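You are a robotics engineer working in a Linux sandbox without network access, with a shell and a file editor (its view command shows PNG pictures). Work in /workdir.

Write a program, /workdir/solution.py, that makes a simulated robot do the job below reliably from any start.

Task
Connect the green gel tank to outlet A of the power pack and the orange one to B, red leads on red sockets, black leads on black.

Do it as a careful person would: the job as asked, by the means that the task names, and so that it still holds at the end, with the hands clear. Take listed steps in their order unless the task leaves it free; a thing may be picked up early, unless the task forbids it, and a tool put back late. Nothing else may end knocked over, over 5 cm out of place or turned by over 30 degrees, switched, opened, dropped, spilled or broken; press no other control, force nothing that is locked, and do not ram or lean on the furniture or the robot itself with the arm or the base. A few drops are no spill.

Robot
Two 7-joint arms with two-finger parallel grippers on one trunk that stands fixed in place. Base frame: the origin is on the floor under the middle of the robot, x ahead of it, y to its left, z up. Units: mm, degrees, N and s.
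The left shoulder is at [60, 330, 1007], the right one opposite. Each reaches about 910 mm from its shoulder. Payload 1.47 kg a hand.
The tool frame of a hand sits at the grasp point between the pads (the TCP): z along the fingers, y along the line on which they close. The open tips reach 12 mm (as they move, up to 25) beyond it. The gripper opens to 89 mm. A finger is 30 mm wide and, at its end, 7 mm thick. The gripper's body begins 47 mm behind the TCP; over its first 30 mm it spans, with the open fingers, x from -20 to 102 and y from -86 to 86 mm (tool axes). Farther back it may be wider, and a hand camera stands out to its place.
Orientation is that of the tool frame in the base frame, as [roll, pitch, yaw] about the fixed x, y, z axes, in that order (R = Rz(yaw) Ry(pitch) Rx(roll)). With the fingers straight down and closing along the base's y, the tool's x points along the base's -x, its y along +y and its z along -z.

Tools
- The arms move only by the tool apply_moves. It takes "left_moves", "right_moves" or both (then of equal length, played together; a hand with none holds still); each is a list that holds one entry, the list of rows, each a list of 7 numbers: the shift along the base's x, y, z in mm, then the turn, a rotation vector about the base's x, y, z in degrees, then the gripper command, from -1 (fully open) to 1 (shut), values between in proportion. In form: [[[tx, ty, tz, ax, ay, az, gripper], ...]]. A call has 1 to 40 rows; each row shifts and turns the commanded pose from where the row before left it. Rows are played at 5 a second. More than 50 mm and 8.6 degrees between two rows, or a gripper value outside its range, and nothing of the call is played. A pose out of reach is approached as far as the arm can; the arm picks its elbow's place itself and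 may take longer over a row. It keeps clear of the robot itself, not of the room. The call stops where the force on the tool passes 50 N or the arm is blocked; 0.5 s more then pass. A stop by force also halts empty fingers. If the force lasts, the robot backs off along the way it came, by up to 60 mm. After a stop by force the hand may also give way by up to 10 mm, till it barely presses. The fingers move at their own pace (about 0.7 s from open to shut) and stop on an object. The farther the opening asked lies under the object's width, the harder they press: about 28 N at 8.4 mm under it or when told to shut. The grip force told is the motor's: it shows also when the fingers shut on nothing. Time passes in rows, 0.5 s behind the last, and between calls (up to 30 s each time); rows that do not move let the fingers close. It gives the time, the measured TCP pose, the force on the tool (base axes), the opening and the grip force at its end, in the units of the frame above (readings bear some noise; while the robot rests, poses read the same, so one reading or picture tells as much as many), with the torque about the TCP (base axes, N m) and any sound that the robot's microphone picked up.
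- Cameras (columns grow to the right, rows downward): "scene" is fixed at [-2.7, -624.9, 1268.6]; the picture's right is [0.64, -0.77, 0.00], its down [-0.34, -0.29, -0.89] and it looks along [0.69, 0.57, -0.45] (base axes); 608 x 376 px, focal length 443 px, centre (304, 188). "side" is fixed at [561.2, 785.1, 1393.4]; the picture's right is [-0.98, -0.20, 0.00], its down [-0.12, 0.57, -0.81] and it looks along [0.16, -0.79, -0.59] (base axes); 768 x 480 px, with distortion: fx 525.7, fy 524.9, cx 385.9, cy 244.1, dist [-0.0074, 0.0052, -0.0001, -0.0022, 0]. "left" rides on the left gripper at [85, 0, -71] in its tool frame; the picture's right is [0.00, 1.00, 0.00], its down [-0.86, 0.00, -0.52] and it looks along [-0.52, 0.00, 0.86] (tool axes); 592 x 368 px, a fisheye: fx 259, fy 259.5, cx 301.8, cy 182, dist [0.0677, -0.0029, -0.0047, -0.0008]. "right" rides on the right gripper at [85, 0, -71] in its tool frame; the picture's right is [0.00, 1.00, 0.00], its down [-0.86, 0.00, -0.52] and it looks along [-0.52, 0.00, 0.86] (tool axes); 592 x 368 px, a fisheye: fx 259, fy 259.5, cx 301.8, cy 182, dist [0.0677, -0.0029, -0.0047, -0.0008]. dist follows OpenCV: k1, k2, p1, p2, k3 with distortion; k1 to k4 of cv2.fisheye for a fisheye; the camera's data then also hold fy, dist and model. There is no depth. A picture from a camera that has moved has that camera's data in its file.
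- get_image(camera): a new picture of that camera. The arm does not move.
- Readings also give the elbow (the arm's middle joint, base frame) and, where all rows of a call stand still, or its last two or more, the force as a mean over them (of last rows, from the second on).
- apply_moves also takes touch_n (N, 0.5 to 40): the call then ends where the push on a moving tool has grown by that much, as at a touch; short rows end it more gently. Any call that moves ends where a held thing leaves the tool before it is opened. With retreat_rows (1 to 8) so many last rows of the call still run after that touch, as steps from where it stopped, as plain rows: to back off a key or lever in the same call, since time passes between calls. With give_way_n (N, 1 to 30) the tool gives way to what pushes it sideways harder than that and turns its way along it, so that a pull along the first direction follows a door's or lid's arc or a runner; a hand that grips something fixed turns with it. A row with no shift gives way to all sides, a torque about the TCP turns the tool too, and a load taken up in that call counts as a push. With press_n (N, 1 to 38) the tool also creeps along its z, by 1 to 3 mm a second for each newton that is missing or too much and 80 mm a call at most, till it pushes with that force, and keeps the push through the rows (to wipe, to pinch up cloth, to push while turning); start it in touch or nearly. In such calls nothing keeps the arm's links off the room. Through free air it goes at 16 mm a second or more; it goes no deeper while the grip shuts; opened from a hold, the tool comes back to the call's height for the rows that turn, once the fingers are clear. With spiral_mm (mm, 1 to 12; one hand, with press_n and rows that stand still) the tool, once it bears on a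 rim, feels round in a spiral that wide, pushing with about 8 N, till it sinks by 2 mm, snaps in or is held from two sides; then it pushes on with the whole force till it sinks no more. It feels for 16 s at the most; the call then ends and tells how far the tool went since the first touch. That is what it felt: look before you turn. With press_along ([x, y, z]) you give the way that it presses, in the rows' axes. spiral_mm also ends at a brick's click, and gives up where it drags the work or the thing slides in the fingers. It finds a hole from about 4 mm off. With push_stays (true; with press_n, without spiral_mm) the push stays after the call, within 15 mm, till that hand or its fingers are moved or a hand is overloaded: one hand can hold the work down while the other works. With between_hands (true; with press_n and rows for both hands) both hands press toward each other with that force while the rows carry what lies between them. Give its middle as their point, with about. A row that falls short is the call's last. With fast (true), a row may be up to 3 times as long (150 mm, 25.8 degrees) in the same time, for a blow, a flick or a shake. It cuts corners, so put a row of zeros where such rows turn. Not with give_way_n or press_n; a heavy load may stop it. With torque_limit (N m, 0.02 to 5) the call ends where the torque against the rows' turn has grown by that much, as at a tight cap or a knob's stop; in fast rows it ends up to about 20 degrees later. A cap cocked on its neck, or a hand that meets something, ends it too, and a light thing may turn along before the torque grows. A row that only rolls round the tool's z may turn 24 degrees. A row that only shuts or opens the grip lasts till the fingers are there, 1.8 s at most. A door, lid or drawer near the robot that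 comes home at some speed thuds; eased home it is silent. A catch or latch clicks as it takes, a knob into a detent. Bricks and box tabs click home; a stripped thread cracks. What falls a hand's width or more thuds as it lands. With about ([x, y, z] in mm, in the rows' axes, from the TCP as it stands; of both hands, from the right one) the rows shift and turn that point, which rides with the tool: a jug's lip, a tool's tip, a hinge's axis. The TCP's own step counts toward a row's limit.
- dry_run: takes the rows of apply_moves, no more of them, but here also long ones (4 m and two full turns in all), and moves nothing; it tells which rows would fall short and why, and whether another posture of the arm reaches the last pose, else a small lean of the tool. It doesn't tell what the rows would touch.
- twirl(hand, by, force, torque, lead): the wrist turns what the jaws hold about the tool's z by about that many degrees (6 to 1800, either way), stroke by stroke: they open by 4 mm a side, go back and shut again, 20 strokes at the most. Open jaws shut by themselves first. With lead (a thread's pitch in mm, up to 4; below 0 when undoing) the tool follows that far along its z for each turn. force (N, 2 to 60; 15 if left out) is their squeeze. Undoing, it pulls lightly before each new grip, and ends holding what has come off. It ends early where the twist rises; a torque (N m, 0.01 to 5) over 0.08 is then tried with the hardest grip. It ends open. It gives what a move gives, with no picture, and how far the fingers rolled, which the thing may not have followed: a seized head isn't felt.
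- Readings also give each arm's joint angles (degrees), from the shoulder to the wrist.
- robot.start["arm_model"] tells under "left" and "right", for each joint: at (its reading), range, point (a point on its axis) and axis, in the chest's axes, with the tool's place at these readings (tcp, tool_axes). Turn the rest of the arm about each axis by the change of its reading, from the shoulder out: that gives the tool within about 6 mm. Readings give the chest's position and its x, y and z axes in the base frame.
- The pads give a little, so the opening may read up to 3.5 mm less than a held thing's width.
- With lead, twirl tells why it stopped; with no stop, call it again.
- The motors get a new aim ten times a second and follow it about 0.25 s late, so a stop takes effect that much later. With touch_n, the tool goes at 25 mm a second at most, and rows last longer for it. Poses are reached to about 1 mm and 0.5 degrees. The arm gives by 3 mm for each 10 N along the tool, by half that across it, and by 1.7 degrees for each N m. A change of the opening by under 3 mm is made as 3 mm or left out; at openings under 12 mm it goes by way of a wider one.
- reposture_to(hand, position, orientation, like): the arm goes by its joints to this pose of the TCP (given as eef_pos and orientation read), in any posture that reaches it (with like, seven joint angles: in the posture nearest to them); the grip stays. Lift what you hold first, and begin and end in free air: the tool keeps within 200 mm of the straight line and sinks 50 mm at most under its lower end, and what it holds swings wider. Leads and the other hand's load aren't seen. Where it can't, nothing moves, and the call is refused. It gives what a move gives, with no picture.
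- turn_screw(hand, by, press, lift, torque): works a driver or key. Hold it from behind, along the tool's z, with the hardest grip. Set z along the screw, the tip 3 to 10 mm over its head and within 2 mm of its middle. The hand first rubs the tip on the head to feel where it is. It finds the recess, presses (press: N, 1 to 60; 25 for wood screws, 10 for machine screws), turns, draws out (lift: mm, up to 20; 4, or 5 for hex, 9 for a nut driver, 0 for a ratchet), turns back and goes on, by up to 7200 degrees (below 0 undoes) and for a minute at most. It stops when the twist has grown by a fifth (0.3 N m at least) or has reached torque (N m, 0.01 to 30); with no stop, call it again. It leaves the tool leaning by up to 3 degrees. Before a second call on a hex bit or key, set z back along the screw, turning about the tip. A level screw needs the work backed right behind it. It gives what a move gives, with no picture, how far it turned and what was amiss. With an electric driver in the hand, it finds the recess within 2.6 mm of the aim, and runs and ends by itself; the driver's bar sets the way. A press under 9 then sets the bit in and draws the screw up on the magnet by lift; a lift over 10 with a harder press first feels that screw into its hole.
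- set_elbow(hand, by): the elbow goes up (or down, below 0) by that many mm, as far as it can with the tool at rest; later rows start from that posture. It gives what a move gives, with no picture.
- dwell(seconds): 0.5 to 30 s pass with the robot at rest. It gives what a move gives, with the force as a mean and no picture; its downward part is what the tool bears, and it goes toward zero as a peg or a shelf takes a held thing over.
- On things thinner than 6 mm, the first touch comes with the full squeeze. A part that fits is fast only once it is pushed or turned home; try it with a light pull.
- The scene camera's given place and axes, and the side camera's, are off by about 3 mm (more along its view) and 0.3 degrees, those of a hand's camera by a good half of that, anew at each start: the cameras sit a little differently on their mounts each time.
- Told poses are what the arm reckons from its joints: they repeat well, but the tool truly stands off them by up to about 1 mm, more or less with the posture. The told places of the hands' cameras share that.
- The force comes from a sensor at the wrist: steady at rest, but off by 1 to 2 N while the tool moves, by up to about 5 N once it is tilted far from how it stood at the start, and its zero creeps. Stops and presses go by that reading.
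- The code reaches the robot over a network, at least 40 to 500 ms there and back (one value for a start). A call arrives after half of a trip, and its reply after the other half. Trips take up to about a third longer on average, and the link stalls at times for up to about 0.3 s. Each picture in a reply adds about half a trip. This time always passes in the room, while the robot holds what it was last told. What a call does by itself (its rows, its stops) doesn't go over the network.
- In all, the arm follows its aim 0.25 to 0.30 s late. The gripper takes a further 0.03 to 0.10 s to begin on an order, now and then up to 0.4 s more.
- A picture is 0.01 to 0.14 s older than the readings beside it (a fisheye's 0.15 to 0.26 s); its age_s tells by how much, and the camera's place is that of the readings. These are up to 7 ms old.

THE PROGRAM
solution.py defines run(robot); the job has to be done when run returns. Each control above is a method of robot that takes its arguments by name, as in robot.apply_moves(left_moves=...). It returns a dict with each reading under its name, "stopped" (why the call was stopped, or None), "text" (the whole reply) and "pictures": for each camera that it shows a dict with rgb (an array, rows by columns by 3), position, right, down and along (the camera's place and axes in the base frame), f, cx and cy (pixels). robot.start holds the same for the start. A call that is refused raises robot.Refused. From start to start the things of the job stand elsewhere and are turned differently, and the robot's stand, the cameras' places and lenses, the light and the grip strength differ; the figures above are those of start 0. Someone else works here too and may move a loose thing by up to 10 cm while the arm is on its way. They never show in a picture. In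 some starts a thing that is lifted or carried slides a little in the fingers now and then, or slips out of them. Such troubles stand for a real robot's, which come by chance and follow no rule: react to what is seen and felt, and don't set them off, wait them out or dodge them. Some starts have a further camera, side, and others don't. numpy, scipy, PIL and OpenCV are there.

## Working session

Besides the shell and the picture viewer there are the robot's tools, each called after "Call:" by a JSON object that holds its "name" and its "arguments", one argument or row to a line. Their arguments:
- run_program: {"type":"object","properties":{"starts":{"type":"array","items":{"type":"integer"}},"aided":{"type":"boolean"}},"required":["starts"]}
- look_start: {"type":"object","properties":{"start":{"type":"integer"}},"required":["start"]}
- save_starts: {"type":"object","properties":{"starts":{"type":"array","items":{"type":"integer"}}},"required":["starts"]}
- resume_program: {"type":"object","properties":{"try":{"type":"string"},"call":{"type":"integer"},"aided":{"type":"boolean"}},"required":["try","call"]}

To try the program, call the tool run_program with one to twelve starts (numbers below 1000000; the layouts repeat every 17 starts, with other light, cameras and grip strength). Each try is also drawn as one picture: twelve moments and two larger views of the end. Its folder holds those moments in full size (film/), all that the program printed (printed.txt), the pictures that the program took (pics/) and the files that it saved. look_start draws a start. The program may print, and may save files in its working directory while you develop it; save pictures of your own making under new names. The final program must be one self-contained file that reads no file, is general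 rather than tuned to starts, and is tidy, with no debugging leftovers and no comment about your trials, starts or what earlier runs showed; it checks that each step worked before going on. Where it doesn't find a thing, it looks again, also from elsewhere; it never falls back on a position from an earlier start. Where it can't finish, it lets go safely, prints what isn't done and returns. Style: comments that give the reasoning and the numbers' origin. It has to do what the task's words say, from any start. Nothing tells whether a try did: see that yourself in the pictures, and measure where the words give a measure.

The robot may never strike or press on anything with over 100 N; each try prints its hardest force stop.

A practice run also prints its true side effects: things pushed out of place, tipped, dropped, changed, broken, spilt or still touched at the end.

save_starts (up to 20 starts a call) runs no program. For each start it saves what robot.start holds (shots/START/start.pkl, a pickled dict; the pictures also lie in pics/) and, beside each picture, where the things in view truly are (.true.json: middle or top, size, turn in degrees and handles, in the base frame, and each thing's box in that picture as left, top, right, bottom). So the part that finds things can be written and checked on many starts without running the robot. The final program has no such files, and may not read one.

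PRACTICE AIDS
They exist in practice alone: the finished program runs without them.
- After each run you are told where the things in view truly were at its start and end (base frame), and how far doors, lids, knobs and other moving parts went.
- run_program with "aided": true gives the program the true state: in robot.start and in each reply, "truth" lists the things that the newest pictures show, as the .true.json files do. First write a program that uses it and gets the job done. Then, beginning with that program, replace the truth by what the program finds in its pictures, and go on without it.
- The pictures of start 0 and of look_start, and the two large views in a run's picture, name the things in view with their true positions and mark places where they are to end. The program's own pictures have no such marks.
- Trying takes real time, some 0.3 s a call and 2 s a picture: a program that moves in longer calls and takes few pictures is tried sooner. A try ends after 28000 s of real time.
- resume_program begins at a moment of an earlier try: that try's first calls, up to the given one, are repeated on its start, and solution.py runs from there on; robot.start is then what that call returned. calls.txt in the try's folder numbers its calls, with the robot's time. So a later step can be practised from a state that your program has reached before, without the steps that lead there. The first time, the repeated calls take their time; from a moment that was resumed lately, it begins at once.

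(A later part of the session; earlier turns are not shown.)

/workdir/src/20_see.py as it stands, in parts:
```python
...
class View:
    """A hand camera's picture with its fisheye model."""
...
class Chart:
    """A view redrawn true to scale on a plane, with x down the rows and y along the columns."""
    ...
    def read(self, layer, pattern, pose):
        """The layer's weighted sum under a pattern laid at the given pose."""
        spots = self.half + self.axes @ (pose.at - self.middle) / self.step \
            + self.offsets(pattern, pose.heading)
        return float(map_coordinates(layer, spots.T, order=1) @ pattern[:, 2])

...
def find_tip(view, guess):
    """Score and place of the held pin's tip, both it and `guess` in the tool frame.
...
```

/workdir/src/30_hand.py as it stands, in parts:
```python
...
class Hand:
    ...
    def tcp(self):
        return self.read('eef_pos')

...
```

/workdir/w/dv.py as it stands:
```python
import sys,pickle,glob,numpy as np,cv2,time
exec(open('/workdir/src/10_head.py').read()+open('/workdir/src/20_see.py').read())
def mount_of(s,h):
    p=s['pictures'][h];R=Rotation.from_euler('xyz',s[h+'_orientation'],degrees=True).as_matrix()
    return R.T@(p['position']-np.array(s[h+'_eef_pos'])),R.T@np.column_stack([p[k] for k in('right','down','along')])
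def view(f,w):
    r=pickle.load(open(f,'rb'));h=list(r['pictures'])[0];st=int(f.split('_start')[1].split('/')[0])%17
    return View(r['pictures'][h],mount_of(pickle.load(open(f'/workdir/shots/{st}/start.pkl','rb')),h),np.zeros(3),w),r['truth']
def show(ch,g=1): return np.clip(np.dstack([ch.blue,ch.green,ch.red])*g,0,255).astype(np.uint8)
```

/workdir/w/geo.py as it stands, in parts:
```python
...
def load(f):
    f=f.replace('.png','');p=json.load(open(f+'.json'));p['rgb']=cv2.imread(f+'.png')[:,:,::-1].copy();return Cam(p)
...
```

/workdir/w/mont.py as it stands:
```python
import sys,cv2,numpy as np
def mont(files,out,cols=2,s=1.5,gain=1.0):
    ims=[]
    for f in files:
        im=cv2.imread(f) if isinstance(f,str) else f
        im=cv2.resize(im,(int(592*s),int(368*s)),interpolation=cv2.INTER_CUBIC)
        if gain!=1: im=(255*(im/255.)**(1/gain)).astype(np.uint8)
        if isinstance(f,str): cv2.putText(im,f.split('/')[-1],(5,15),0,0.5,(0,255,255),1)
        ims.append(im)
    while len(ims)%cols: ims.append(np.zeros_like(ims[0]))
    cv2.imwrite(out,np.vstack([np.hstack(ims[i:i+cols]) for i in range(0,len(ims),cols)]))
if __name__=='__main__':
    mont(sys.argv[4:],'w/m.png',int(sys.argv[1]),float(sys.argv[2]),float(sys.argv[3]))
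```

Call:
{"name": "run_program", "arguments": {
  "starts": [1,2,10,12],
  "aided": true
}}

```text
start 1: the program ran to its end; ended at 998 s after 530 calls; force stops 0; side effects: none; picture: runs/009_start1/film.png
truly, at the start (base frame, mm): red lead middle [764.0, 190.0, 742.0]; red banana plug middle [613.0, 156.0, 746.0], turned -86.0 degrees; red banana plug middle [610.0, 201.0, 746.0], turned -86.0 degrees; black lead middle [811.0, 375.0, 742.0]; black banana plug middle [667.0, 317.0, 746.0], turned -76.0 degrees; black banana plug middle [657.0, 361.0, 746.0], turned -76.0 degrees; black lead middle [754.0, -416.0, 743.0]; black banana plug middle [600.0, -409.0, 746.0], turned -88.0 degrees; black banana plug middle [605.0, -451.0, 746.0], turned -78.0 degrees; red lead middle [814.0, -428.0, 745.0]; red banana plug middle [683.0, -505.0, 746.0], turned -55.0 degrees; red banana plug middle [706.0, -541.0, 746.0], turned -48.0 degrees; electrophoresis tank middle [678.0, 60.0, 780.0], turned 174.0 degrees; electrophoresis tank middle [676.0, -319.0, 780.0], turned -179.0 degrees; gel power pack middle [725.0, -131.0, 787.0], turned -91.0 degrees
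truly, at the end (base frame, mm): red lead middle [768.0, 202.0, 743.0]; red banana plug middle [627.0, 224.0, 746.0], turned -126.0 degrees; red banana plug middle [613.0, 199.0, 746.0], turned -85.0 degrees; black lead middle [716.0, 147.0, 789.0]; black banana plug middle [753.0, 52.0, 834.0], turned -164.0 degrees; black banana plug middle [639.0, 222.0, 758.0], turned 133.0 degrees; black lead middle [497.0, -406.0, 611.0]; black banana plug middle [502.0, -411.0, 383.0], turned 59.0 degrees; black banana plug middle [491.0, -379.0, 569.0], turned 141.0 degrees; red lead middle [534.0, -372.0, 799.0]; red banana plug middle [559.0, -219.0, 834.0], turned -148.0 degrees; red banana plug middle [518.0, -469.0, 746.0], turned -91.0 degrees; chilled aluminium block middle [595.0, -913.0, 880.0], turned -176.0 degrees; foam box middle [596.0, -920.0, 892.0], turned -176.0 degrees; electrophoresis tank middle [678.0, 60.0, 780.0], turned 174.0 degrees; gel power pack middle [738.0, -126.0, 787.0], turned -94.0 degrees
truly, parts that move: tip box lid turns from 0 (shut) to 110 (open) degrees: -0 at the start, -0 to -0 on the way, -0 at the end
red socket of the green tank: the plug is not seen in the fingers
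red socket of the green tank: the fingers did not come down beside the plug
red socket of the green tank: the fingers did not come down beside the plug
red socket of the green tank: the fingers did not come down beside the plug
red socket of the green tank: the fingers did not come down beside the plug
black socket of outlet A: the plug did not snap in
black socket of outlet A: the plug is not where it was seen
black socket of outlet A: the plug is not where it was seen
black socket of outlet A: the plug is not where it was seen
black socket of outlet A: the plug is not where it was seen
red socket of outlet B: the socket was not found
red socket of outlet B: the socket was not found
red socket of outlet B: the socket was not found
red socket of outlet B: the fingers did not come down beside the plug
red socket of outlet B: the fingers did not come down beside the plug
black socket of the orange tank: the plug is not where it was seen
black socket of the orange tank: a pose is out of reach
While clearing the right hand: a pose is out of reach
black socket of the orange tank: a pose is out of reach
While clearing the right hand: a pose is out of reach
black socket of the orange tank: a pose is out of reach
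While clearing the right hand: a pose is out of reach
black socket of the orange tank: a pose is out of reach
While clearing the right hand: a pose is out of reach
Not done: red socket of the green tank; red socket of outlet A; black socket of outlet A; red socket of outlet B; black socket of the orange tank; black socket of outlet B.

start 2: the program ran to its end; ended at 911 s after 517 calls; force stops 0; side effects: none; picture: runs/009_start2/film.png
truly, at the start (base frame, mm): red lead middle [787.0, 304.0, 743.0]; red banana plug middle [637.0, 260.0, 746.0], turned -83.0 degrees; red banana plug middle [636.0, 300.0, 746.0], turned -87.0 degrees; black lead middle [728.0, 312.0, 744.0]; black banana plug middle [575.0, 343.0, 746.0], turned -112.0 degrees; black banana plug middle [593.0, 387.0, 746.0], turned -110.0 degrees; black lead middle [777.0, -348.0, 742.0]; black banana plug middle [640.0, -276.0, 746.0], turned -109.0 degrees; black banana plug middle [625.0, -318.0, 746.0], turned -109.0 degrees; red lead middle [710.0, -502.0, 727.0]; red banana plug middle [588.0, -416.0, 746.0], turned -121.0 degrees; red banana plug middle [565.0, -455.0, 746.0], turned -121.0 degrees; electrophoresis tank middle [666.0, -187.0, 780.0], turned -179.0 degrees
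truly, at the end (base frame, mm): red lead middle [763.0, 216.0, 761.0]; red banana plug middle [619.0, 316.0, 746.0], turned -169.0 degrees; red banana plug middle [763.0, 94.0, 752.0], turned 101.0 degrees; black lead middle [756.0, 251.0, 774.0]; black banana plug middle [786.0, 233.0, 746.0], turned 24.0 degrees; black banana plug middle [606.0, 298.0, 747.0], turned 41.0 degrees; black lead middle [777.0, -348.0, 742.0]; black banana plug middle [641.0, -274.0, 746.0], turned -109.0 degrees; black banana plug middle [625.0, -318.0, 746.0], turned -110.0 degrees; red lead middle [657.0, -290.0, 804.0]; red banana plug middle [591.0, -189.0, 834.0], turned 31.0 degrees; red banana plug middle [628.0, -353.0, 746.0], turned 44.0 degrees; electrophoresis tank middle [671.0, 157.0, 780.0], turned -179.0 degrees; electrophoresis tank middle [666.0, -187.0, 780.0], turned -179.0 degrees; gel power pack middle [727.0, -13.0, 787.0], turned -88.0 degrees; folded red t-shirt middle [699.0, 669.0, 771.0], turned -89.0 degrees
truly, parts that move: tip box lid turns from 0 (shut) to 110 (open) degrees: -0 at the start, -0 to -0 on the way, -0 at the end
red socket of the green tank: the pin missed the socket
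red socket of the green tank: the fingers did not come down beside the plug
red socket of the green tank: the fingers did not come down beside the plug
red socket of the green tank: the fingers did not come down beside the plug
red socket of the green tank: the fingers did not come down beside the plug
black socket of the green tank: the plug is not seen in the fingers
black socket of the green tank: the pin missed the socket
black socket of the green tank: the fingers did not come down beside the plug
black socket of the green tank: the fingers did not come down beside the plug
black socket of the green tank: the fingers did not come down beside the plug
red socket of outlet B: the top of the pack was not felt
red socket of outlet B: the plug is not seen in the fingers
red socket of outlet B: two views of the plug do not agree
red socket of outlet B: the fingers did not come down beside the plug
red socket of outlet B: two views of the plug do not agree
black socket of the orange tank: two views of the plug do not agree
black socket of the orange tank: two views of the plug do not agree
black socket of the orange tank: two views of the plug do not agree
black socket of the orange tank: two views of the plug do not agree
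black socket of the orange tank: two views of the plug do not agree
Not done: red socket of the green tank; red socket of outlet A; black socket of the green tank; black socket of outlet A; red socket of outlet B; black socket of the orange tank; black socket of outlet B.

start 10: the program ran to its end; ended at 1421 s after 732 calls; force stops 0; side effects: none; picture: runs/009_start10/film.png
truly, at the start (base frame, mm): red lead middle [806.0, 266.0, 742.0]; red banana plug middle [653.0, 251.0, 746.0], turned -93.0 degrees; red banana plug middle [655.0, 296.0, 746.0], turned -93.0 degrees; black lead middle [780.0, 408.0, 742.0]; black banana plug middle [629.0, 376.0, 746.0], turned -86.0 degrees; black banana plug middle [626.0, 421.0, 746.0], turned -86.0 degrees; black lead middle [814.0, -291.0, 742.0]; black banana plug middle [661.0, -316.0, 746.0], turned -73.0 degrees; black banana plug middle [674.0, -358.0, 746.0], turned -73.0 degrees; red lead middle [735.0, -462.0, 742.0]; red banana plug middle [596.0, -394.0, 746.0], turned -108.0 degrees; red banana plug middle [583.0, -437.0, 746.0], turned -108.0 degrees; electrophoresis tank middle [645.0, 154.0, 780.0], turned 180.0 degrees; foam box middle [595.0, -812.0, 892.0], turned -176.0 degrees; chilled aluminium block middle [595.0, -812.0, 880.0], turned -176.0 degrees; gel power pack middle [713.0, -30.0, 787.0], turned -95.0 degrees
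truly, at the end (base frame, mm): red lead middle [748.0, 277.0, 743.0]; red banana plug middle [617.0, 333.0, 746.0], turned 44.0 degrees; red banana plug middle [618.0, 342.0, 756.0], turned 84.0 degrees; black lead middle [717.0, 272.0, 747.0]; black banana plug middle [582.0, 317.0, 746.0], turned -161.0 degrees; black banana plug middle [591.0, 318.0, 759.0], turned -86.0 degrees; black lead middle [694.0, -282.0, 787.0]; black banana plug middle [740.0, -205.0, 834.0], turned -43.0 degrees; black banana plug middle [620.0, -367.0, 746.0], turned -105.0 degrees; red lead middle [584.0, -213.0, 792.0]; red banana plug middle [590.0, -205.0, 834.0], turned -38.0 degrees; red banana plug middle [630.0, -95.0, 780.0], turned -91.0 degrees; electrophoresis tank middle [645.0, 154.0, 780.0], turned 180.0 degrees; electrophoresis tank middle [665.0, -205.0, 780.0], turned 180.0 degrees; gel power pack middle [723.0, -31.0, 787.0], turned -93.0 degrees
truly, parts that move: tip box lid turns from 0 (shut) to 110 (open) degrees: -0 at the start, -0 to -0 on the way, -0 at the end
red socket of the green tank: the plug is not seen in the fingers
red socket of the green tank: the plug is not seen in the fingers
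red socket of the green tank: two views of the plug do not agree
red socket of the green tank: two views of the plug do not agree
red socket of the green tank: two views of the plug do not agree
black socket of the green tank: the plug is not seen in the fingers
black socket of the green tank: the plug is not seen in the fingers
black socket of the green tank: the fingers did not come down beside the plug
black socket of the green tank: the fingers did not come down beside the plug
black socket of the green tank: the fingers did not come down beside the plug
red socket of outlet B: the pin met no face beside the socket
black socket of outlet B: the pin met no face beside the socket
black socket of outlet B: the right arm was stopped: stopped in row 11 (left hand): the held thing left the tool; the commanded pose is now the measured one
black socket of outlet B: the right arm was stopped: stopped in row 1 (left hand): the held thing left the tool; the commanded pose is now the measured one
black socket of outlet B: the pin met no face beside the socket
black socket of outlet B: the pin met no face beside the socket
Not done: red socket of the green tank; red socket of outlet A; black socket of the green tank; black socket of outlet A; black socket of outlet B.

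start 12: the program ran to its end; ended at 1542 s after 783 calls; force stops 0; side effects: none; picture: runs/009_start12/film.png
truly, at the start (base frame, mm): red lead middle [814.0, 358.0, 742.0]; red banana plug middle [687.0, 270.0, 746.0], turned -64.0 degrees; red banana plug middle [667.0, 310.0, 746.0], turned -64.0 degrees; black lead middle [705.0, 264.0, 742.0]; black banana plug middle [551.0, 249.0, 746.0], turned -93.0 degrees; black banana plug middle [554.0, 294.0, 746.0], turned -93.0 degrees; black lead middle [759.0, -318.0, 742.0]; black banana plug middle [605.0, -308.0, 746.0], turned -86.0 degrees; black banana plug middle [608.0, -353.0, 746.0], turned -86.0 degrees; red lead middle [799.0, -446.0, 742.0]; red banana plug middle [646.0, -417.0, 746.0], turned -92.0 degrees; red banana plug middle [645.0, -462.0, 746.0], turned -92.0 degrees; electrophoresis tank middle [665.0, 165.0, 780.0], turned 180.0 degrees; electrophoresis tank middle [687.0, -201.0, 780.0], turned 174.0 degrees; gel power pack middle [724.0, -19.0, 787.0], turned -84.0 degrees
truly, at the end (base frame, mm): red lead middle [653.0, 236.0, 781.0]; red banana plug middle [752.0, 293.0, 747.0], turned -141.0 degrees; red banana plug middle [590.0, 165.0, 834.0], turned -143.0 degrees; black lead middle [736.0, 215.0, 774.0]; black banana plug middle [548.0, 233.0, 746.0], turned -96.0 degrees; black banana plug middle [740.0, 165.0, 834.0], turned -153.0 degrees; black lead middle [756.0, -325.0, 742.0]; black banana plug middle [602.0, -313.0, 746.0], turned -98.0 degrees; black banana plug middle [606.0, -342.0, 746.0], turned -90.0 degrees; red lead middle [578.0, -250.0, 800.0]; red banana plug middle [578.0, -121.0, 834.0], turned -98.0 degrees; red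 banana plug middle [585.0, -365.0, 746.0], turned 67.0 degrees; gel power pack middle [767.0, -1.0, 787.0], turned -97.0 degrees; wiring chart middle [962.0, 33.0, 891.0], turned -79.0 degrees; electrophoresis tank middle [608.0, -190.0, 780.0], turned 113.0 degrees; electrophoresis tank middle [665.0, 165.0, 780.0], turned 180.0 degrees
truly, parts that move: tip box lid turns from 0 (shut) to 110 (open) degrees: -0 at the start, -0 to -0 on the way, -0 at the end
red socket of outlet A: the plug did not snap in
red socket of outlet A: the pin met no face beside the socket
red socket of outlet A: the plug did not snap in
red socket of outlet A: the plug did not snap in
red socket of outlet A: a pose is out of reach
black socket of outlet A: there is no room for the fingers at the plug
black socket of outlet A: there is no room for the fingers at the plug
black socket of outlet A: there is no room for the fingers at the plug
black socket of outlet A: there is no room for the fingers at the plug
black socket of outlet A: there is no room for the fingers at the plug
red socket of the orange tank: a pose is out of reach
red socket of outlet B: the socket was not found
red socket of outlet B: a pose is out of reach
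red socket of outlet B: the fingers did not come down beside the plug
red socket of outlet B: the fingers did not come down beside the plug
red socket of outlet B: the fingers did not come down beside the plug
black socket of the orange tank: the fingers did not come down beside the plug
black socket of the orange tank: the fingers did not come down beside the plug
black socket of the orange tank: the fingers did not come down beside the plug
black socket of the orange tank: the fingers did not come down beside the plug
black socket of the orange tank: the fingers did not come down beside the plug
Not done: red socket of outlet A; black socket of outlet A; red socket of outlet B; black socket of the orange tank; black socket of outlet B.
```

```bash
cd /workdir
tail -1 runs/009_*/log.txt | grep real; cut -c1-210 runs/009_start1/log.txt | grep -v "= find_tank\|= find_pack" | sed -n '1,75p'
```

```text
> get_ready  call 0
 m1 l t2 8 [ 448.8 320.7 1067.4] F [ 0.2 0. -0.1] w 22.00 J [ 22 -19 -18 118  -6  79 -174] ez1300  
 m2 r t4 5 [ 408.6 -319.8 1061.6] F [ 0.3 -0.2 -0.2] w 22.00 J [ 70 -44 -47 124 -31  90 -148] ez1240  
 m3 l t10 28 [ 540.5 320.5 1035.6] F [ 0.1 -0.1 -0.2] w 22.00 J [ 2 -14 -1 127 -1 47  2] ez1304  
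 v1 left (r [613 156 746] -86 90) (r [610 201 746] -86 90) (b [667 317 746] -76 90) (b [657 361 746] -76 90)
 m5 r t16 28 [ 541.3 -319.7 1038.2] F [0. 0. 0.] w 22.00 J [ 35 -17 -31 127 -13 48 11] ez1301  
 v2 right (b [ 600 -409 746] -88 90) (b [ 605 -451 746] -78 90) (r [ 683 -505 746] -55 90)
 = nearest_point ([ 595.8 321.3 1132. ] [ 728.1 -148.6 818.8]) ([ 596.4 -319.6 1133.6] [ 731.5 -118.4 818.8]) -> ([ 723.7 -128.  833.1] 3.11)
 = nearest_point ([ 595.8 321.3 1132. ] [ 722.6 -131.2 833.1]) ([ 596.4 -319.6 1133.6] [ 724.2 -128.7 833.1]) -> ([ 722.9 -129.7 834.4] 1.42)
 m7 l t27 4 [ 599.5 319.9 1076.6] F [0. 0.3 0.1] w 22.00 J [ 2 -4 -1 110 -1 54  2] ez1302  
 v3 left (r [613 156 746] -86 90) (r [610 201 746] -86 90) (b [667 317 746] -76 90) (b [657 361 746] -76 90)
 m9 r t29 4 [ 600.3 -319.5 1077.1] F [-0.2 -0.4 -0.2] w 22.00 J [ 36 -4 -34 110 -4 54  4] ez1302  
 v4 right (b [ 600 -409 746] -88 90) (b [ 605 -451 746] -78 90)
 = nearest_point ([ 655.7 320.2 1172.7] [ 722.5 -131.2 833.8]) ([ 655.8 -319.6 1172.4] [ 724.2 -129.2 833.8]) -> ([ 723.1 -129.9 834.9] 1.62)
 = nearest_point ([ 655.7 320.2 1172.7] [ 722.2 -129.6 834.9]) ([ 655.8 -319.6 1172.4] [ 723.8 -129.9 834.9]) -> ([ 723. -129.9 834.8] 1.60)
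 > go_home  left call 10
  m11 l t40 7 [ 604.1 189.6 1021.4] F [0.1 0.1 0. ] w 22.00 J [ 10  2  7 111 -8 47 20] ez1296  
 m12 l t42 5 [ 662.6 190.4 1020.5] F [0.1 0.1 0.1] w 22.00 J [ 10  6  5 115 -21 25 31] ez1292  
 v5 left (r [613 156 746] -86 90) (r [610 201 746] -86 90) (b [667 317 746] -76 90) (b [657 361 746] -76 90)
 = find_camera_shift v5 22.00 -> (0.78 [ 3. -0.7 -0. ])
 > go_home  left call 13
  m14 l t44 6 [ 602.2 190. 1021.1] F [ 0.1 -0.1 0.2] w 22.00 J [ 9  2  7 112 -8 46 21] ez1297  
 > go_home  right call 14
  m15 r t46 7 [ 602.7 -450.8 1020.8] F [-0.2 -0.1 -0.2] w 22.00 J [ 28  2 -42 113  8 46 -19] ez1299  
  = unwind right [ 603. -449.9 1020.8] (0 20 0) -> True
 m17 r t49 5 [ 663.3 -450.5 1020.7] F [-0.3 -0.7 -0.1] w 22.00 J [ 6  6 -18 116 22 25 -29] ez1293  
 v6 right (b [ 600 -409 746] -88 90) (b [ 605 -451 746] -78 90) (r [ 683 -505 746] -55 90) (r [ 706 -541 746] -48 90)
 = find_camera_shift v6 22.00 -> (0.54 [-1.5 -0.2 -0. ])
 > go_home  right call 18
  m19 r t51 6 [ 603.2 -450.1 1020.9] F [ 0. -0.3 -0.2] w 22.00 J [ 6  1 -20 113  7 46 -18] ez1299  
 v7 left (r [613 156 746] -86 90) (r [610 201 746] -86 90) (b [667 317 746] -76 90) (b [657 361 746] -76 90)
 v8 right (b [ 600 -409 746] -88 90) (b [ 605 -451 746] -78 90) (r [ 683 -505 746] -55 90) (r [ 706 -541 746] -48 90)
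 = nearest_point ([ 660.7 191.3 1118.7] [ 727.5 -138.9 827.9]) ([ 657.5 -449.8 1115.5] [ 723.9 -123.5 827.9]) -> ([ 724.1 -130.7 834.7] 3.58)
 = nearest_point ([ 660.7 191.3 1118.7] [ 725.3 -131.4 834.7]) ([ 657.5 -449.8 1115.5] [ 721.7 -131.2 834.7]) -> ([ 723.5 -130.8 834.8] 3.49)
> connect  left (green red False) call 21
 > pick_up  left red call 21
  > spot_plug  left red call 21
   > go_home  left call 21
   v9 left (r [613 156 746] -86 90) (r [610 201 746] -86 90) (b [667 317 746] -76 90) (b [657 361 746] -76 90)
   = find_plugs v9 [673. 190.7 746.8] (260 330) -> (([612.7 202.2 746.8] 3.33 red 1.07 0.00) ([670.9 318.2 746.8] 13.10 black 1.04 0.00) ([660.7 362.1 746.8] 12.59 black 0.98 0.00) ([615.9 157.2 746.8] 3.72 red
  < spot_plug ([615.9 157.2 746.8] 3.72 red 0.97 0.00)
  > close_look  left ([615.9 157.2 746.8] 3.72 red 0.97 0.00) call 22
   m23 l t66 6 [590.7 215.8 896.6] F [0. 0. 0.2] w 22.00 J [ 7 18  6 106 -2 56 17] ez1270  
   v10 left (r [613 156 746] -86 90) (r [610 201 746] -86 90) (b [667 317 746] -76 90) (b [657 361 746] -76 90)
   = find_plugs v10 [615.9 157.2 746.8] (130 130) -> (([611. 201.5 746.8] 3.44 red 1.03 0.00) ([614.8 156.6 746.8] 3.85 red 1.01 0.00))
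   m25 l t68 4 [590.7 154.2 857.5] F [0. 0.1 0. ] w 22.00 J [ 12 24  7 105 -4 52 25] ez1255  
   v11 left (r [613 156 746] -86 90) (r [610 201 746] -86 90) (b [667 317 746] -76 90) (b [657 361 746] -76 90)
   = find_plugs v11 [614.8 156.6 746.8] (130 130) -> (([613.8 156.6 746.8] 3.53 red 1.00 0.00) ([610.8 201.4 746.8] 2.98 red 0.86 0.00))
   = nearest_point ([679.1 222.4 967.7] [614.8 156.6 746.8]) ([678.3 161.4 929.3] [613.8 156.6 746.8]) -> ([614.6 156.8 747.8] 0.95)
  < close_look ([613.8 156.6 746.8] 3.53 red 1.00 0.00)
  m27 l t70 4 [618.7 179.9 852. ] F [0. 0. 0.4] w 22.00 J [ 2 26 11 103  9 48  9] ez1246  
  m28 l t74 15 [620.6 165.1 782.6] F [0.1 0.1 0.2] w 22.00 J [ 4 34 11 104  9 39 10] ez1221  
  m29 l t75 3 [619.6 164.1 783.4] F [0. 0.1 0.2] w 22.00 J [ 4 34 11 104  9 39 10] ez1222  
  m30 l t76 3 [619.9 165.2 782.5] F [-0.1 0.2 0.2] w 22.00 J [ 3 34 11 105  9 39  9] ez1221  
  m31 l t77 3 [619.7 164.8 782.3] F [0. 0. 0.1] w 22.00 J [ 4 34 11 104  9 40  9] ez1221  
  m32 l t80 12 [619.1 161.3 768.5] F [-0.1 0.3 0.5] w 22.00 J [ 4 35 11 104  8 38 10] ez1216 hand): the force on the tool changed by as much as  
  m33 l t81 1 [619.2 161.5 769.7] F [-0.2 0.4 0.2] w 22.00 J [ 4 35 11 104  8 38 10] ez1216  
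  m34 l t82 1 [619.2 161.5 769.6] F [-0.1 0.4 0.2] w 11.20 J [ 4 35 11 104  8 38 10] ez1216  
  m35 l t84 7 [618.7 170.1 808.3] F [-0.1 0.  0. ] w 11.20 J [ 3 31 11 104  9 42  9] ez1232  
  v12 left (r [613 166 785] -86 90) (r [610 201 746] -86 90) (b [667 317 746] -76 90) (b [657 361 746] -76 90)
    held truth centre in tool [-6.4 -0.7 23.3] tilt 90
  = find_tip v12 [-35.5  0.  24.2] -> (0.20 [-36.8  0.1 24.2])
  m37 l t86 6 [619.1 170.1 871.2] F [0. 0.1 0. ] w 11.20 J [ 3 25 11 102  9 50 11] ez1250  
 > carry  left (green red False) call 37
  m38 l t91 24 [590.3 88.5 928.8] F [-0.3 0.2 0.2] w 11.20 J [ -30  24  40 132 125  60 -167] ez1257  
 > approach  left (green red False) call 38
  m39 l t92 3 [589.5 89.2 928.9] F [-0.2 0.1 0.3] w 11.20 J [ -30  24  40 132 125  60 -167] ez1258  
  m40 l t95 10 [590.2 89.3 884.2] F [-0.1 0.  0.3] w 11.20 J [ -28  32  36 130 124  62 -173] ez1231  
  m41 l t96 3 [590.  89.3 883.1] F [0. 0.2 0.2] w 11.20 J [ -28  33  36 130 124  62 -173] ez1230  
  m42 l t97 3 [589.2 90.2 883.9] F [-0.1 0.  0.1] w 11.20 J [ -28  32  36 131 124  62 -173] ez1231  
  m43 l t99 3 [590.3 89. 883.7] F [-0.2 -0.3 0.2] w 11.20 J [ -28  32  36 130 124  62 -173] ez1231  
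  v13 left (r [604 70 876] -129 1) (r [604 211 746] -117 90) (b [667 317 746] -76 90) (b [657 361 746] -76 90)
    held truth centre in tool [-7.6 0.3 22.2] tilt 1
  = find_tip v13 [-36.8  0.1 24.2] -> (0.08 [-34.  0.1 24.2])
  !! approach Trouble('the plug is not seen in the fingers') tail: option used in invalid context -- 1
```

```bash
cd /workdir; grep -H "^real" runs/009_*/log.txt; cat > w/lg.py <<'E'
import sys,re
# lg.py RUN_START first last : compact log lines between calls
L=open(f'/workdir/runs/{sys.argv[1].replace("_","_start")}/log.txt').read().split('\n');a,b=int(sys.argv[2]),int(sys.argv[3]);c=0
W=int(sys.argv[4]) if len(sys.argv)>4 else 150
for l in L:
    m=re.search(r'^ *m(\d+) |call (\d+)$',l)
    if m: c=int(m.group(1) or m.group(2))
    if a<=c<=b and 'go_home' not in l:
        l=re.sub(r' +',' ',l.strip()).replace('[ ','[').replace(' ]',']').replace('hand): the force on the tool changed by as much as','TOUCH').replace('hand): ','')
        print(l[:W])
E
for s in 1 2 10 12; do echo "== $s"; grep -n "!!\|> connect" runs/009_start$s/log.txt | head -0; awk '/^ *m[0-9]+ /{c=$1} /!!|> connect/{print c, $0}' runs/009_start$s/log.txt | sed 's/  */ /g; s/Trouble//' | cut -c1-70 | head -24 | paste - - ; done
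```

```text
runs/009_start1/log.txt:real 2456.41
runs/009_start10/log.txt:real 3188.28
runs/009_start12/log.txt:real 3312.76
runs/009_start2/log.txt:real 1954.08
== 1
m19 > connect left (green red False) call 21	m43 !! approach ('the plug is not seen in the fingers') 
m63 !! pick_up ('the fingers did not come down beside the plug') 	m76 !! pick_up ('the fingers did not come down beside the plug') 
m88 !! pick_up ('the fingers did not come down beside the plug') 	m102 !! pick_up ('the fingers did not come down beside the plug') 
m105 > connect left (green black False) call 105	m150 > connect left (green black True) call 150
m260 !! close_look ('the plug is not where it was seen') 	m270 !! close_look ('the plug is not where it was seen') 
m276 !! close_look ('the plug is not where it was seen') 	m282 !! close_look ('the plug is not where it was seen') 
m286 > connect right (orange red False) call 286	m330 > connect right (orange red True) call 330
m368 !! approach ('the socket was not found') 	m415 !! approach ('the socket was not found') 
m463 !! approach ('the socket was not found') 	m483 !! pick_up ('the fingers did not come down beside the plug') 
m497 !! pick_up ('the fingers did not come down beside the plug') 	m500 > connect right (orange black False) call 500
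m508 !! close_look ('the plug is not where it was seen') 	m519 !! close_look ('a pose is out of reach') 
m522 !! go_home ('a pose is out of reach') 	m525 !! go_home ('a pose is out of reach') 
== 2
m15 > connect left (green red False) call 18	m48 !! enter ('the pin missed the socket') 
m61 !! enter ('the pin missed the socket') 	m76 !! enter ('the pin missed the socket') 
m97 !! pick_up ('the fingers did not come down beside the plug') 	m107 !! pick_up ('the fingers did not come down beside the plug') 
m121 !! pick_up ('the fingers did not come down beside the plug') 	m135 !! pick_up ('the fingers did not come down beside the plug') 
m138 > connect left (green black False) call 138	m160 !! approach ('the plug is not seen in the fingers') 
m202 !! enter ('the pin missed the socket') 	m215 !! enter ('the pin missed the socket') 
m228 !! enter ('the pin missed the socket') 	m251 !! pick_up ('the fingers did not come down beside the plug') 
m263 !! pick_up ('the fingers did not come down beside the plug') 	m277 !! pick_up ('the fingers did not come down beside the plug') 
m280 > connect right (orange red False) call 280	m323 > connect right (orange red True) call 323
m354 !! hold_pack ('the top of the pack was not felt') 	m378 !! pick_up ('the plug is not seen in the fingers') 
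m399 !! close_look ('two views of the plug do not agree') 	m418 !! pick_up ('the fingers did not come down beside the plug') 
m433 !! close_look ('two views of the plug do not agree') 	m437 > connect right (orange black False) call 437
== 10
m14 > connect left (green red False) call 16	m43 !! approach ('the plug is not seen in the fingers') 
m74 !! approach ('the plug is not seen in the fingers') 	m95 !! close_look ('two views of the plug do not agree') 
m111 !! close_look ('two views of the plug do not agree') 	m127 !! close_look ('two views of the plug do not agree') 
m131 > connect left (green black False) call 132	m153 !! approach ('the plug is not seen in the fingers') 
m184 !! approach ('the plug is not seen in the fingers') 	m200 !! pick_up ('the fingers did not come down beside the plug') 
m210 !! pick_up ('the fingers did not come down beside the plug') 	m220 !! pick_up ('the fingers did not come down beside the plug') 
m223 > connect right (orange red False) call 223	m268 > connect right (orange red True) call 269
m301 !! enter ('the pin met no face beside the socket') 	m305 !! enter ('the pin met no face beside the socket') 
m311 !! enter ('the pin met no face beside the socket') 	m381 > connect right (orange black False) call 381
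m424 > connect right (orange black True) call 424	m479 !! enter ('the pin met no face beside the socket') 
m485 !! enter ('the pin met no face beside the socket') 	m537 !! enter ('the pin met no face beside the socket') 
m583 !! enter ('the pin met no face beside the socket') 	m588 !! enter ('the pin met no face beside the socket') 
== 12
m15 > connect left (green red False) call 18	m60 > connect left (green red True) call 60
m222 !! enter ('the pin met no face beside the socket') 	m228 !! enter ('the pin met no face beside the socket') 
m419 !! go_home ('a pose is out of reach') 	m428 > connect left (green black False) call 428
m478 > connect left (green black True) call 479	m487 !! pick_up ('there is no room for the fingers at the plug') 
m499 !! pick_up ('there is no room for the fingers at the plug') 	m511 !! pick_up ('there is no room for the fingers at the plug') 
m523 !! pick_up ('there is no room for the fingers at the plug') 	m535 !! pick_up ('there is no room for the fingers at the plug') 
m539 > connect right (orange red False) call 539	m540 !! go_home ('a pose is out of reach') 
m585 > connect right (orange red True) call 586	m623 !! approach ('the socket was not found') 
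m661 !! hold_pack ('a pose is out of reach') 	m662 !! release_pack ('a pose is out of reach') 
m682 !! pick_up ('the fingers did not come down beside the plug') 	m698 !! pick_up ('the fingers did not come down beside the plug') 
m714 !! pick_up ('the fingers did not come down beside the plug') 	m717 > connect right (orange black False) call 717
m728 !! pick_up ('the fingers did not come down beside the plug') 	m742 !! pick_up ('the fingers did not come down beside the plug') 
```

```bash
cd /workdir; cat > w/vm.py <<'E'
import sys,pickle,glob,cv2,numpy as np
sys.path.insert(0,'/workdir/w')
from mont import mont
# vm.py cols scale RUN_START:n,n,...
ims=[]
for a in sys.argv[3:]:
    r,ns=a.split(':');d='/workdir/runs/'+r.replace('_','_start');F=[f for f in sorted(glob.glob(d+'/pics/*.png'),key=lambda f:int(f.split('/')[-1].split('_')[0])) if not f.split('/')[-1].startswith('000')]
    for n in ns.split(','):
        im=cv2.imread(F[int(n)-1]);cv2.putText(im,f'{r} v{n}',(5,15),0,0.5,(0,255,255),1);ims.append(im)
mont(ims,'/workdir/w/m.png',int(sys.argv[1]),float(sys.argv[2]),1.2)
E
ls runs/009_start1/pics | sed -n '9,16p'; ls runs/009_start1/pics/*.png | wc -l; grep -c "^ *v[0-9]" runs/009_start1/log.txt
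```

```text
005_left.json
005_left.png
008_right.json
008_right.png
011_left.json
011_left.png
013_right.json
013_right.png
99
95
```

```bash
cd /workdir; python3 w/lg.py 009_2 26 76 135 | grep -v "^v.*(r\|find_plugs\|nearest" | sed 's/ J \[.*\] ez[0-9]*//'; echo; python3 w/lg.py 009_10 30 44 135 | grep "held\|find_tip\|^v"; python3 w/lg.py 009_10 60 75 135 | grep "held\|find_tip"; python3 w/lg.py 009_2 140 162 135 | grep "held\|find_tip"
```

```text
m26 l t64 3 [644.2 263.2 782.] F [0. -0.1 0.3] w 22.00
m27 l t67 12 [643.9 261.5 767.2] F [0.1 0.1 0.5] w 22.00 TOUCH
m28 l t68 1 [643.8 261.7 768.2] F [0. 0.2 0.1] w 22.00
m29 l t69 1 [643.8 261.7 768.2] F [0.1 0. 0.] w 11.90
m30 l t71 7 [643.7 265.8 808.3] F [0.1 -0.1 0.] w 11.90
held truth centre in tool [-7.9 -0.6 22.] tilt 90
= find_tip v10 [-35.5 0. 22.4] -> (0.21 [-37. -0.4 22.4])
m32 l t73 6 [644. 265.7 871.1] F [-0.1 -0.2 -0.1] w 11.90
> carry left (green red False) call 32
m33 l t79 25 [582.4 174.3 928.9] F [-0.1 0. -0.2] w 11.90
> approach left (green red False) call 33
m34 l t80 3 [582.9 174.9 928.8] F [-0.1 0. -0.1] w 11.90
m35 l t82 9 [583.3 173.6 884.5] F [-0.1 0. 0.] w 11.90
m36 l t84 3 [582.7 174.6 884.6] F [-0.1 0. 0.] w 11.60
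m37 l t85 3 [582.5 174.4 884.5] F [-0.2 -0.3 0.] w 11.60
m38 l t86 3 [583.4 173.8 884.4] F [-0.2 -0.1 -0.1] w 11.60
held truth centre in tool [-8.7 0.8 19.7] tilt 0
= find_tip v11 [-37. -0.4 22.4] -> (0.41 [-37.7 -0.2 22.4])
= find_hole v11 [596. 156.3 822.3] [-0. -0. -1.] -> (0.43 [597.6 154.3 822.3] red)
< approach (v11 [597.6 154.3 822.3])
> enter left (green red False) v11 [597.6 154.3 822.3] 0 call 39
m40 l t88 5 [579.5 169.3 868.4] F [-0.1 -0.1 0.1] w 11.60
m41 l t91 12 [579.5 169.1 856.9] F [-0.2 -0.2 0.2] w 11.60 TOUCH
m42 l t93 4 [579.3 169.2 860.9] F [-0.2 -0.2 -0.1] w 11.60
m43 l t94 4 [585.5 170.7 859.7] F [-0.4 -0.1 0.] w 11.60
m44 l t96 6 [585.7 170.9 856.9] F [0.2 -0.1 0.5] w 11.60 and): the force on the tool changed by as
m45 l t97 3 [585.7 170.8 856.9] F [-1.8 0.4 8.1] w 11.60
m46 l t98 3 [585.8 170.6 857.1] F [-1. 0.8 9.2] w 11.60
m47 l t100 3 [586.5 171.5 857.8] F [-0.2 0.1 -0.2] w 11.60
m48 l t101 3 [586.5 171.2 858.] F [0. 0. -0.3] w 11.60
!! enter Trouble('the pin missed the socket')
m49 l t103 9 [584. 172.5 885.3] F [-0.2 -0.2 -0.3] w 11.60
m50 l t105 3 [584. 172.5 885.2] F [-0.2 -0.1 -0.2] w 11.60
m51 l t106 3 [585.6 172.5 884.4] F [-0.1 -0.3 -0.2] w 11.60
held truth centre in tool [-8.6 0.6 20.7] tilt 1
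= find_tip v12 [-37.7 -0.2 22.4] -> (0.41 [-37.3 -0. 22.4])
= find_hole v12 [597.6 154.3 822.3] [-0. -0. -1.] -> (0.39 [597.6 154.2 822.3] red)
> enter left (green red False) v12 [597.6 154.2 822.3] 1 call 52
m53 l t108 5 [579.3 169.1 868.2] F [0. 0. -0.1] w 11.60
m54 l t111 12 [579.9 169.7 857.] F [0.1 -0.2 0.5] w 11.60 TOUCH
m55 l t112 4 [579.8 169.7 860.8] F [-0.3 -0.1 -0.2] w 11.60
m56 l t114 4 [585.7 171.1 859.7] F [-0.4 -0.2 -0.1] w 11.60
m57 l t116 6 [585.8 171.1 856.9] F [0.1 0. 0.3] w 11.60 and): the force on the tool changed by as 
m58 l t117 3 [585.6 171.1 856.9] F [-3.4 1.5 8.4] w 11.60
m59 l t118 3 [585.6 171.3 856.8] F [0.7 -0.5 7.8] w 11.60
m60 l t120 3 [586. 171.2 857.] F [0. -0.3 0.7] w 11.60
m61 l t121 3 [585.8 171.2 856.8] F [-0.2 0. 0.1] w 11.60
!! enter Trouble('the pin missed the socket')
m62 l t123 9 [585.1 172.1 885.8] F [0. -0.1 -0.2] w 11.60
m63 l t125 3 [585.3 172.2 884.5] F [-0.4 -0.1 -0.4] w 11.60
m64 l t126 3 [584.7 172.7 884.7] F [0.4 -0.2 -0.5] w 11.60
held truth centre in tool [-8.1 0.4 20.3] tilt 1
= find_tip v13 [-37.3 -0. 22.4] -> (0.37 [-37.3 0.1 22.4])
= find_hole v13 [597.6 154.2 822.3] [-0. -0. -1.] -> (0.36 [597.6 154.2 822.3] red)
> enter left (green red False) v13 [597.6 154.2 822.3] 2 call 65
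m66 l t128 5 [579.7 169.4 868.4] F [0.1 0. -0.2] w 11.60
m67 l t131 12 [579.7 169.5 857.] F [0.1 -0.1 0.5] w 11.60 TOUCH
m68 l t132 4 [579.2 169.2 861.] F [-0.2 -0.3 -0.3] w 11.60
m69 l t134 4 [586.3 171.3 859.6] F [-0.2 -0.2 -0.4] w 11.60
m70 l t135 3 [585.4 170.9 860.4] F [-0.2 0. -0.4] w 11.60
m71 l t136 3 [586.4 171.5 859.4] F [-0.1 -0.3 -0.3] w 11.60
m72 l t138 5 [586.6 171.2 856.9] F [-0.3 -0.2 0.4] w 11.60 and): the force on the tool changed by 
m73 l t139 3 [586.7 171.3 856.9] F [-0.3 0.4 7.2] w 11.60
m74 l t140 3 [586.9 171.3 857.] F [-1.5 -0.3 10.7] w 11.60
m75 l t142 3 [586.5 171.2 857.6] F [-0.2 0. -0.3] w 11.60
m76 l t143 3 [586.7 171.2 857.8] F [-0.2 0. -0.3] w 11.60
!! enter Trouble('the pin missed the socket')

v11 left (r [567 158 874] -134 0) (r [645 315 746] -119 90) (b [629 376 746] -86 90) (b [626 421 746] -86 90)
held truth centre in tool [-4.5 -0.2 22.2] tilt 0
= find_tip v11 [-34.2 -0.2 25.3] -> (0.12 [-47.8 -0.3 25.3])
v12 left (r [571 153 888] -134 0) (r [645 315 746] -119 90) (b [629 376 746] -86 90) (b [626 421 746] -86 90)
held truth centre in tool [-3.7 -0.4 22.3] tilt 0
= find_tip v12 [-47.8 -0.3 25.3] -> (0.42 [-26.3 1.5 25.3])
v13 left (r [573 154 866] -134 0) (r [645 315 746] -119 90) (b [629 376 746] -86 90) (b [626 421 746] -86 90)
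held truth centre in tool [-4.3 -0.6 22.4] tilt 0
= find_tip v13 [-26.3 1.5 25.3] -> (0.05 [-37.6 -0.2 25.3])
held truth centre in tool [-3.5 0.4 20.4] tilt 90
= find_tip v17 [-35.5 0. 20.5] -> (0.21 [-30.4 -0.2 20.5])
held truth centre in tool [-4. -0.2 21.] tilt 0
= find_tip v18 [-30.4 -0.2 20.5] -> (0.10 [-39.9 -1.8 20.5])
held truth centre in tool [-8.4 0.3 19.2] tilt 94
= find_tip v30 [-35.5 0. 20.5] -> (0.20 [-40.8 -0.4 20.5])
held truth centre in tool [-8.8 0.9 17.7] tilt 5
= find_tip v31 [-40.8 -0.4 20.5] -> (0.05 [-18.8 0.4 20.5])
```

```bash
cd /workdir; cat >> w/dv.py <<'E'
import json
def views(run):
    """[(View, meta)] of a dev run such as 009_1"""
    d='/workdir/runs/'+run.replace('_','_start');M=pickle.load(open(d+'/views.pkl','rb'))
    F=[f for f in sorted(glob.glob(d+'/pics/*.png'),key=lambda f:int(f.split('/')[-1].split('_')[0])) if not f.split('/')[-1].startswith('000')]
    F=F[len(F)-len(M):]
    def get(n):
        m=M[n-1];f=F[n-1];p=json.load(open(f[:-4]+'.json'));p['rgb']=cv2.imread(f)[:,:,::-1]
        return View(p,m['mount'],m['shift'],m['width']),m
    return get,M
E
cat > w/t10.py <<'E'
exec(open('w/dv.py').read())
ims=[]
for run in sys.argv[1:]:
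    get,M=views(run);seen=set()
    for m in M:
        if m['tip'] is None: continue
        v,m=get(m['n']);key=(m['hand'],round(v.tool[2,0]),int(v.tcp[0]//50),int(v.tcp[2]//40))
        if key in seen: continue
        seen.add(key)
        ch=Chart(v,v.tcp+v.tool@[-40,0,21],(28,11),.25,(-v.tool[:,0],v.tool[:,1]));im=show(ch,170/np.percentile(ch.green,95))
        s,t=find_tip(v,np.array([m['tip'][0],0,21]));r=int((-t[0]-12)/.25);im[max(r,0):r+1,:25]=(255,255,0)
        cv2.putText(im,f"{run[4:]}v{m['n']}",(0,10),0,.4,(0,255,255));cv2.putText(im,'%.2f'%s,(0,220),0,.4,(0,255,255));ims.append(im)
n=18
while len(ims)%n: ims.append(ims[0]*0)
cv2.imwrite('w/m.png',np.vstack([np.hstack(ims[i:i+n]) for i in range(0,len(ims),n)]))
E
python3 w/t10.py 009_1 009_2 009_10 009_12
```

```text
(no output)
```

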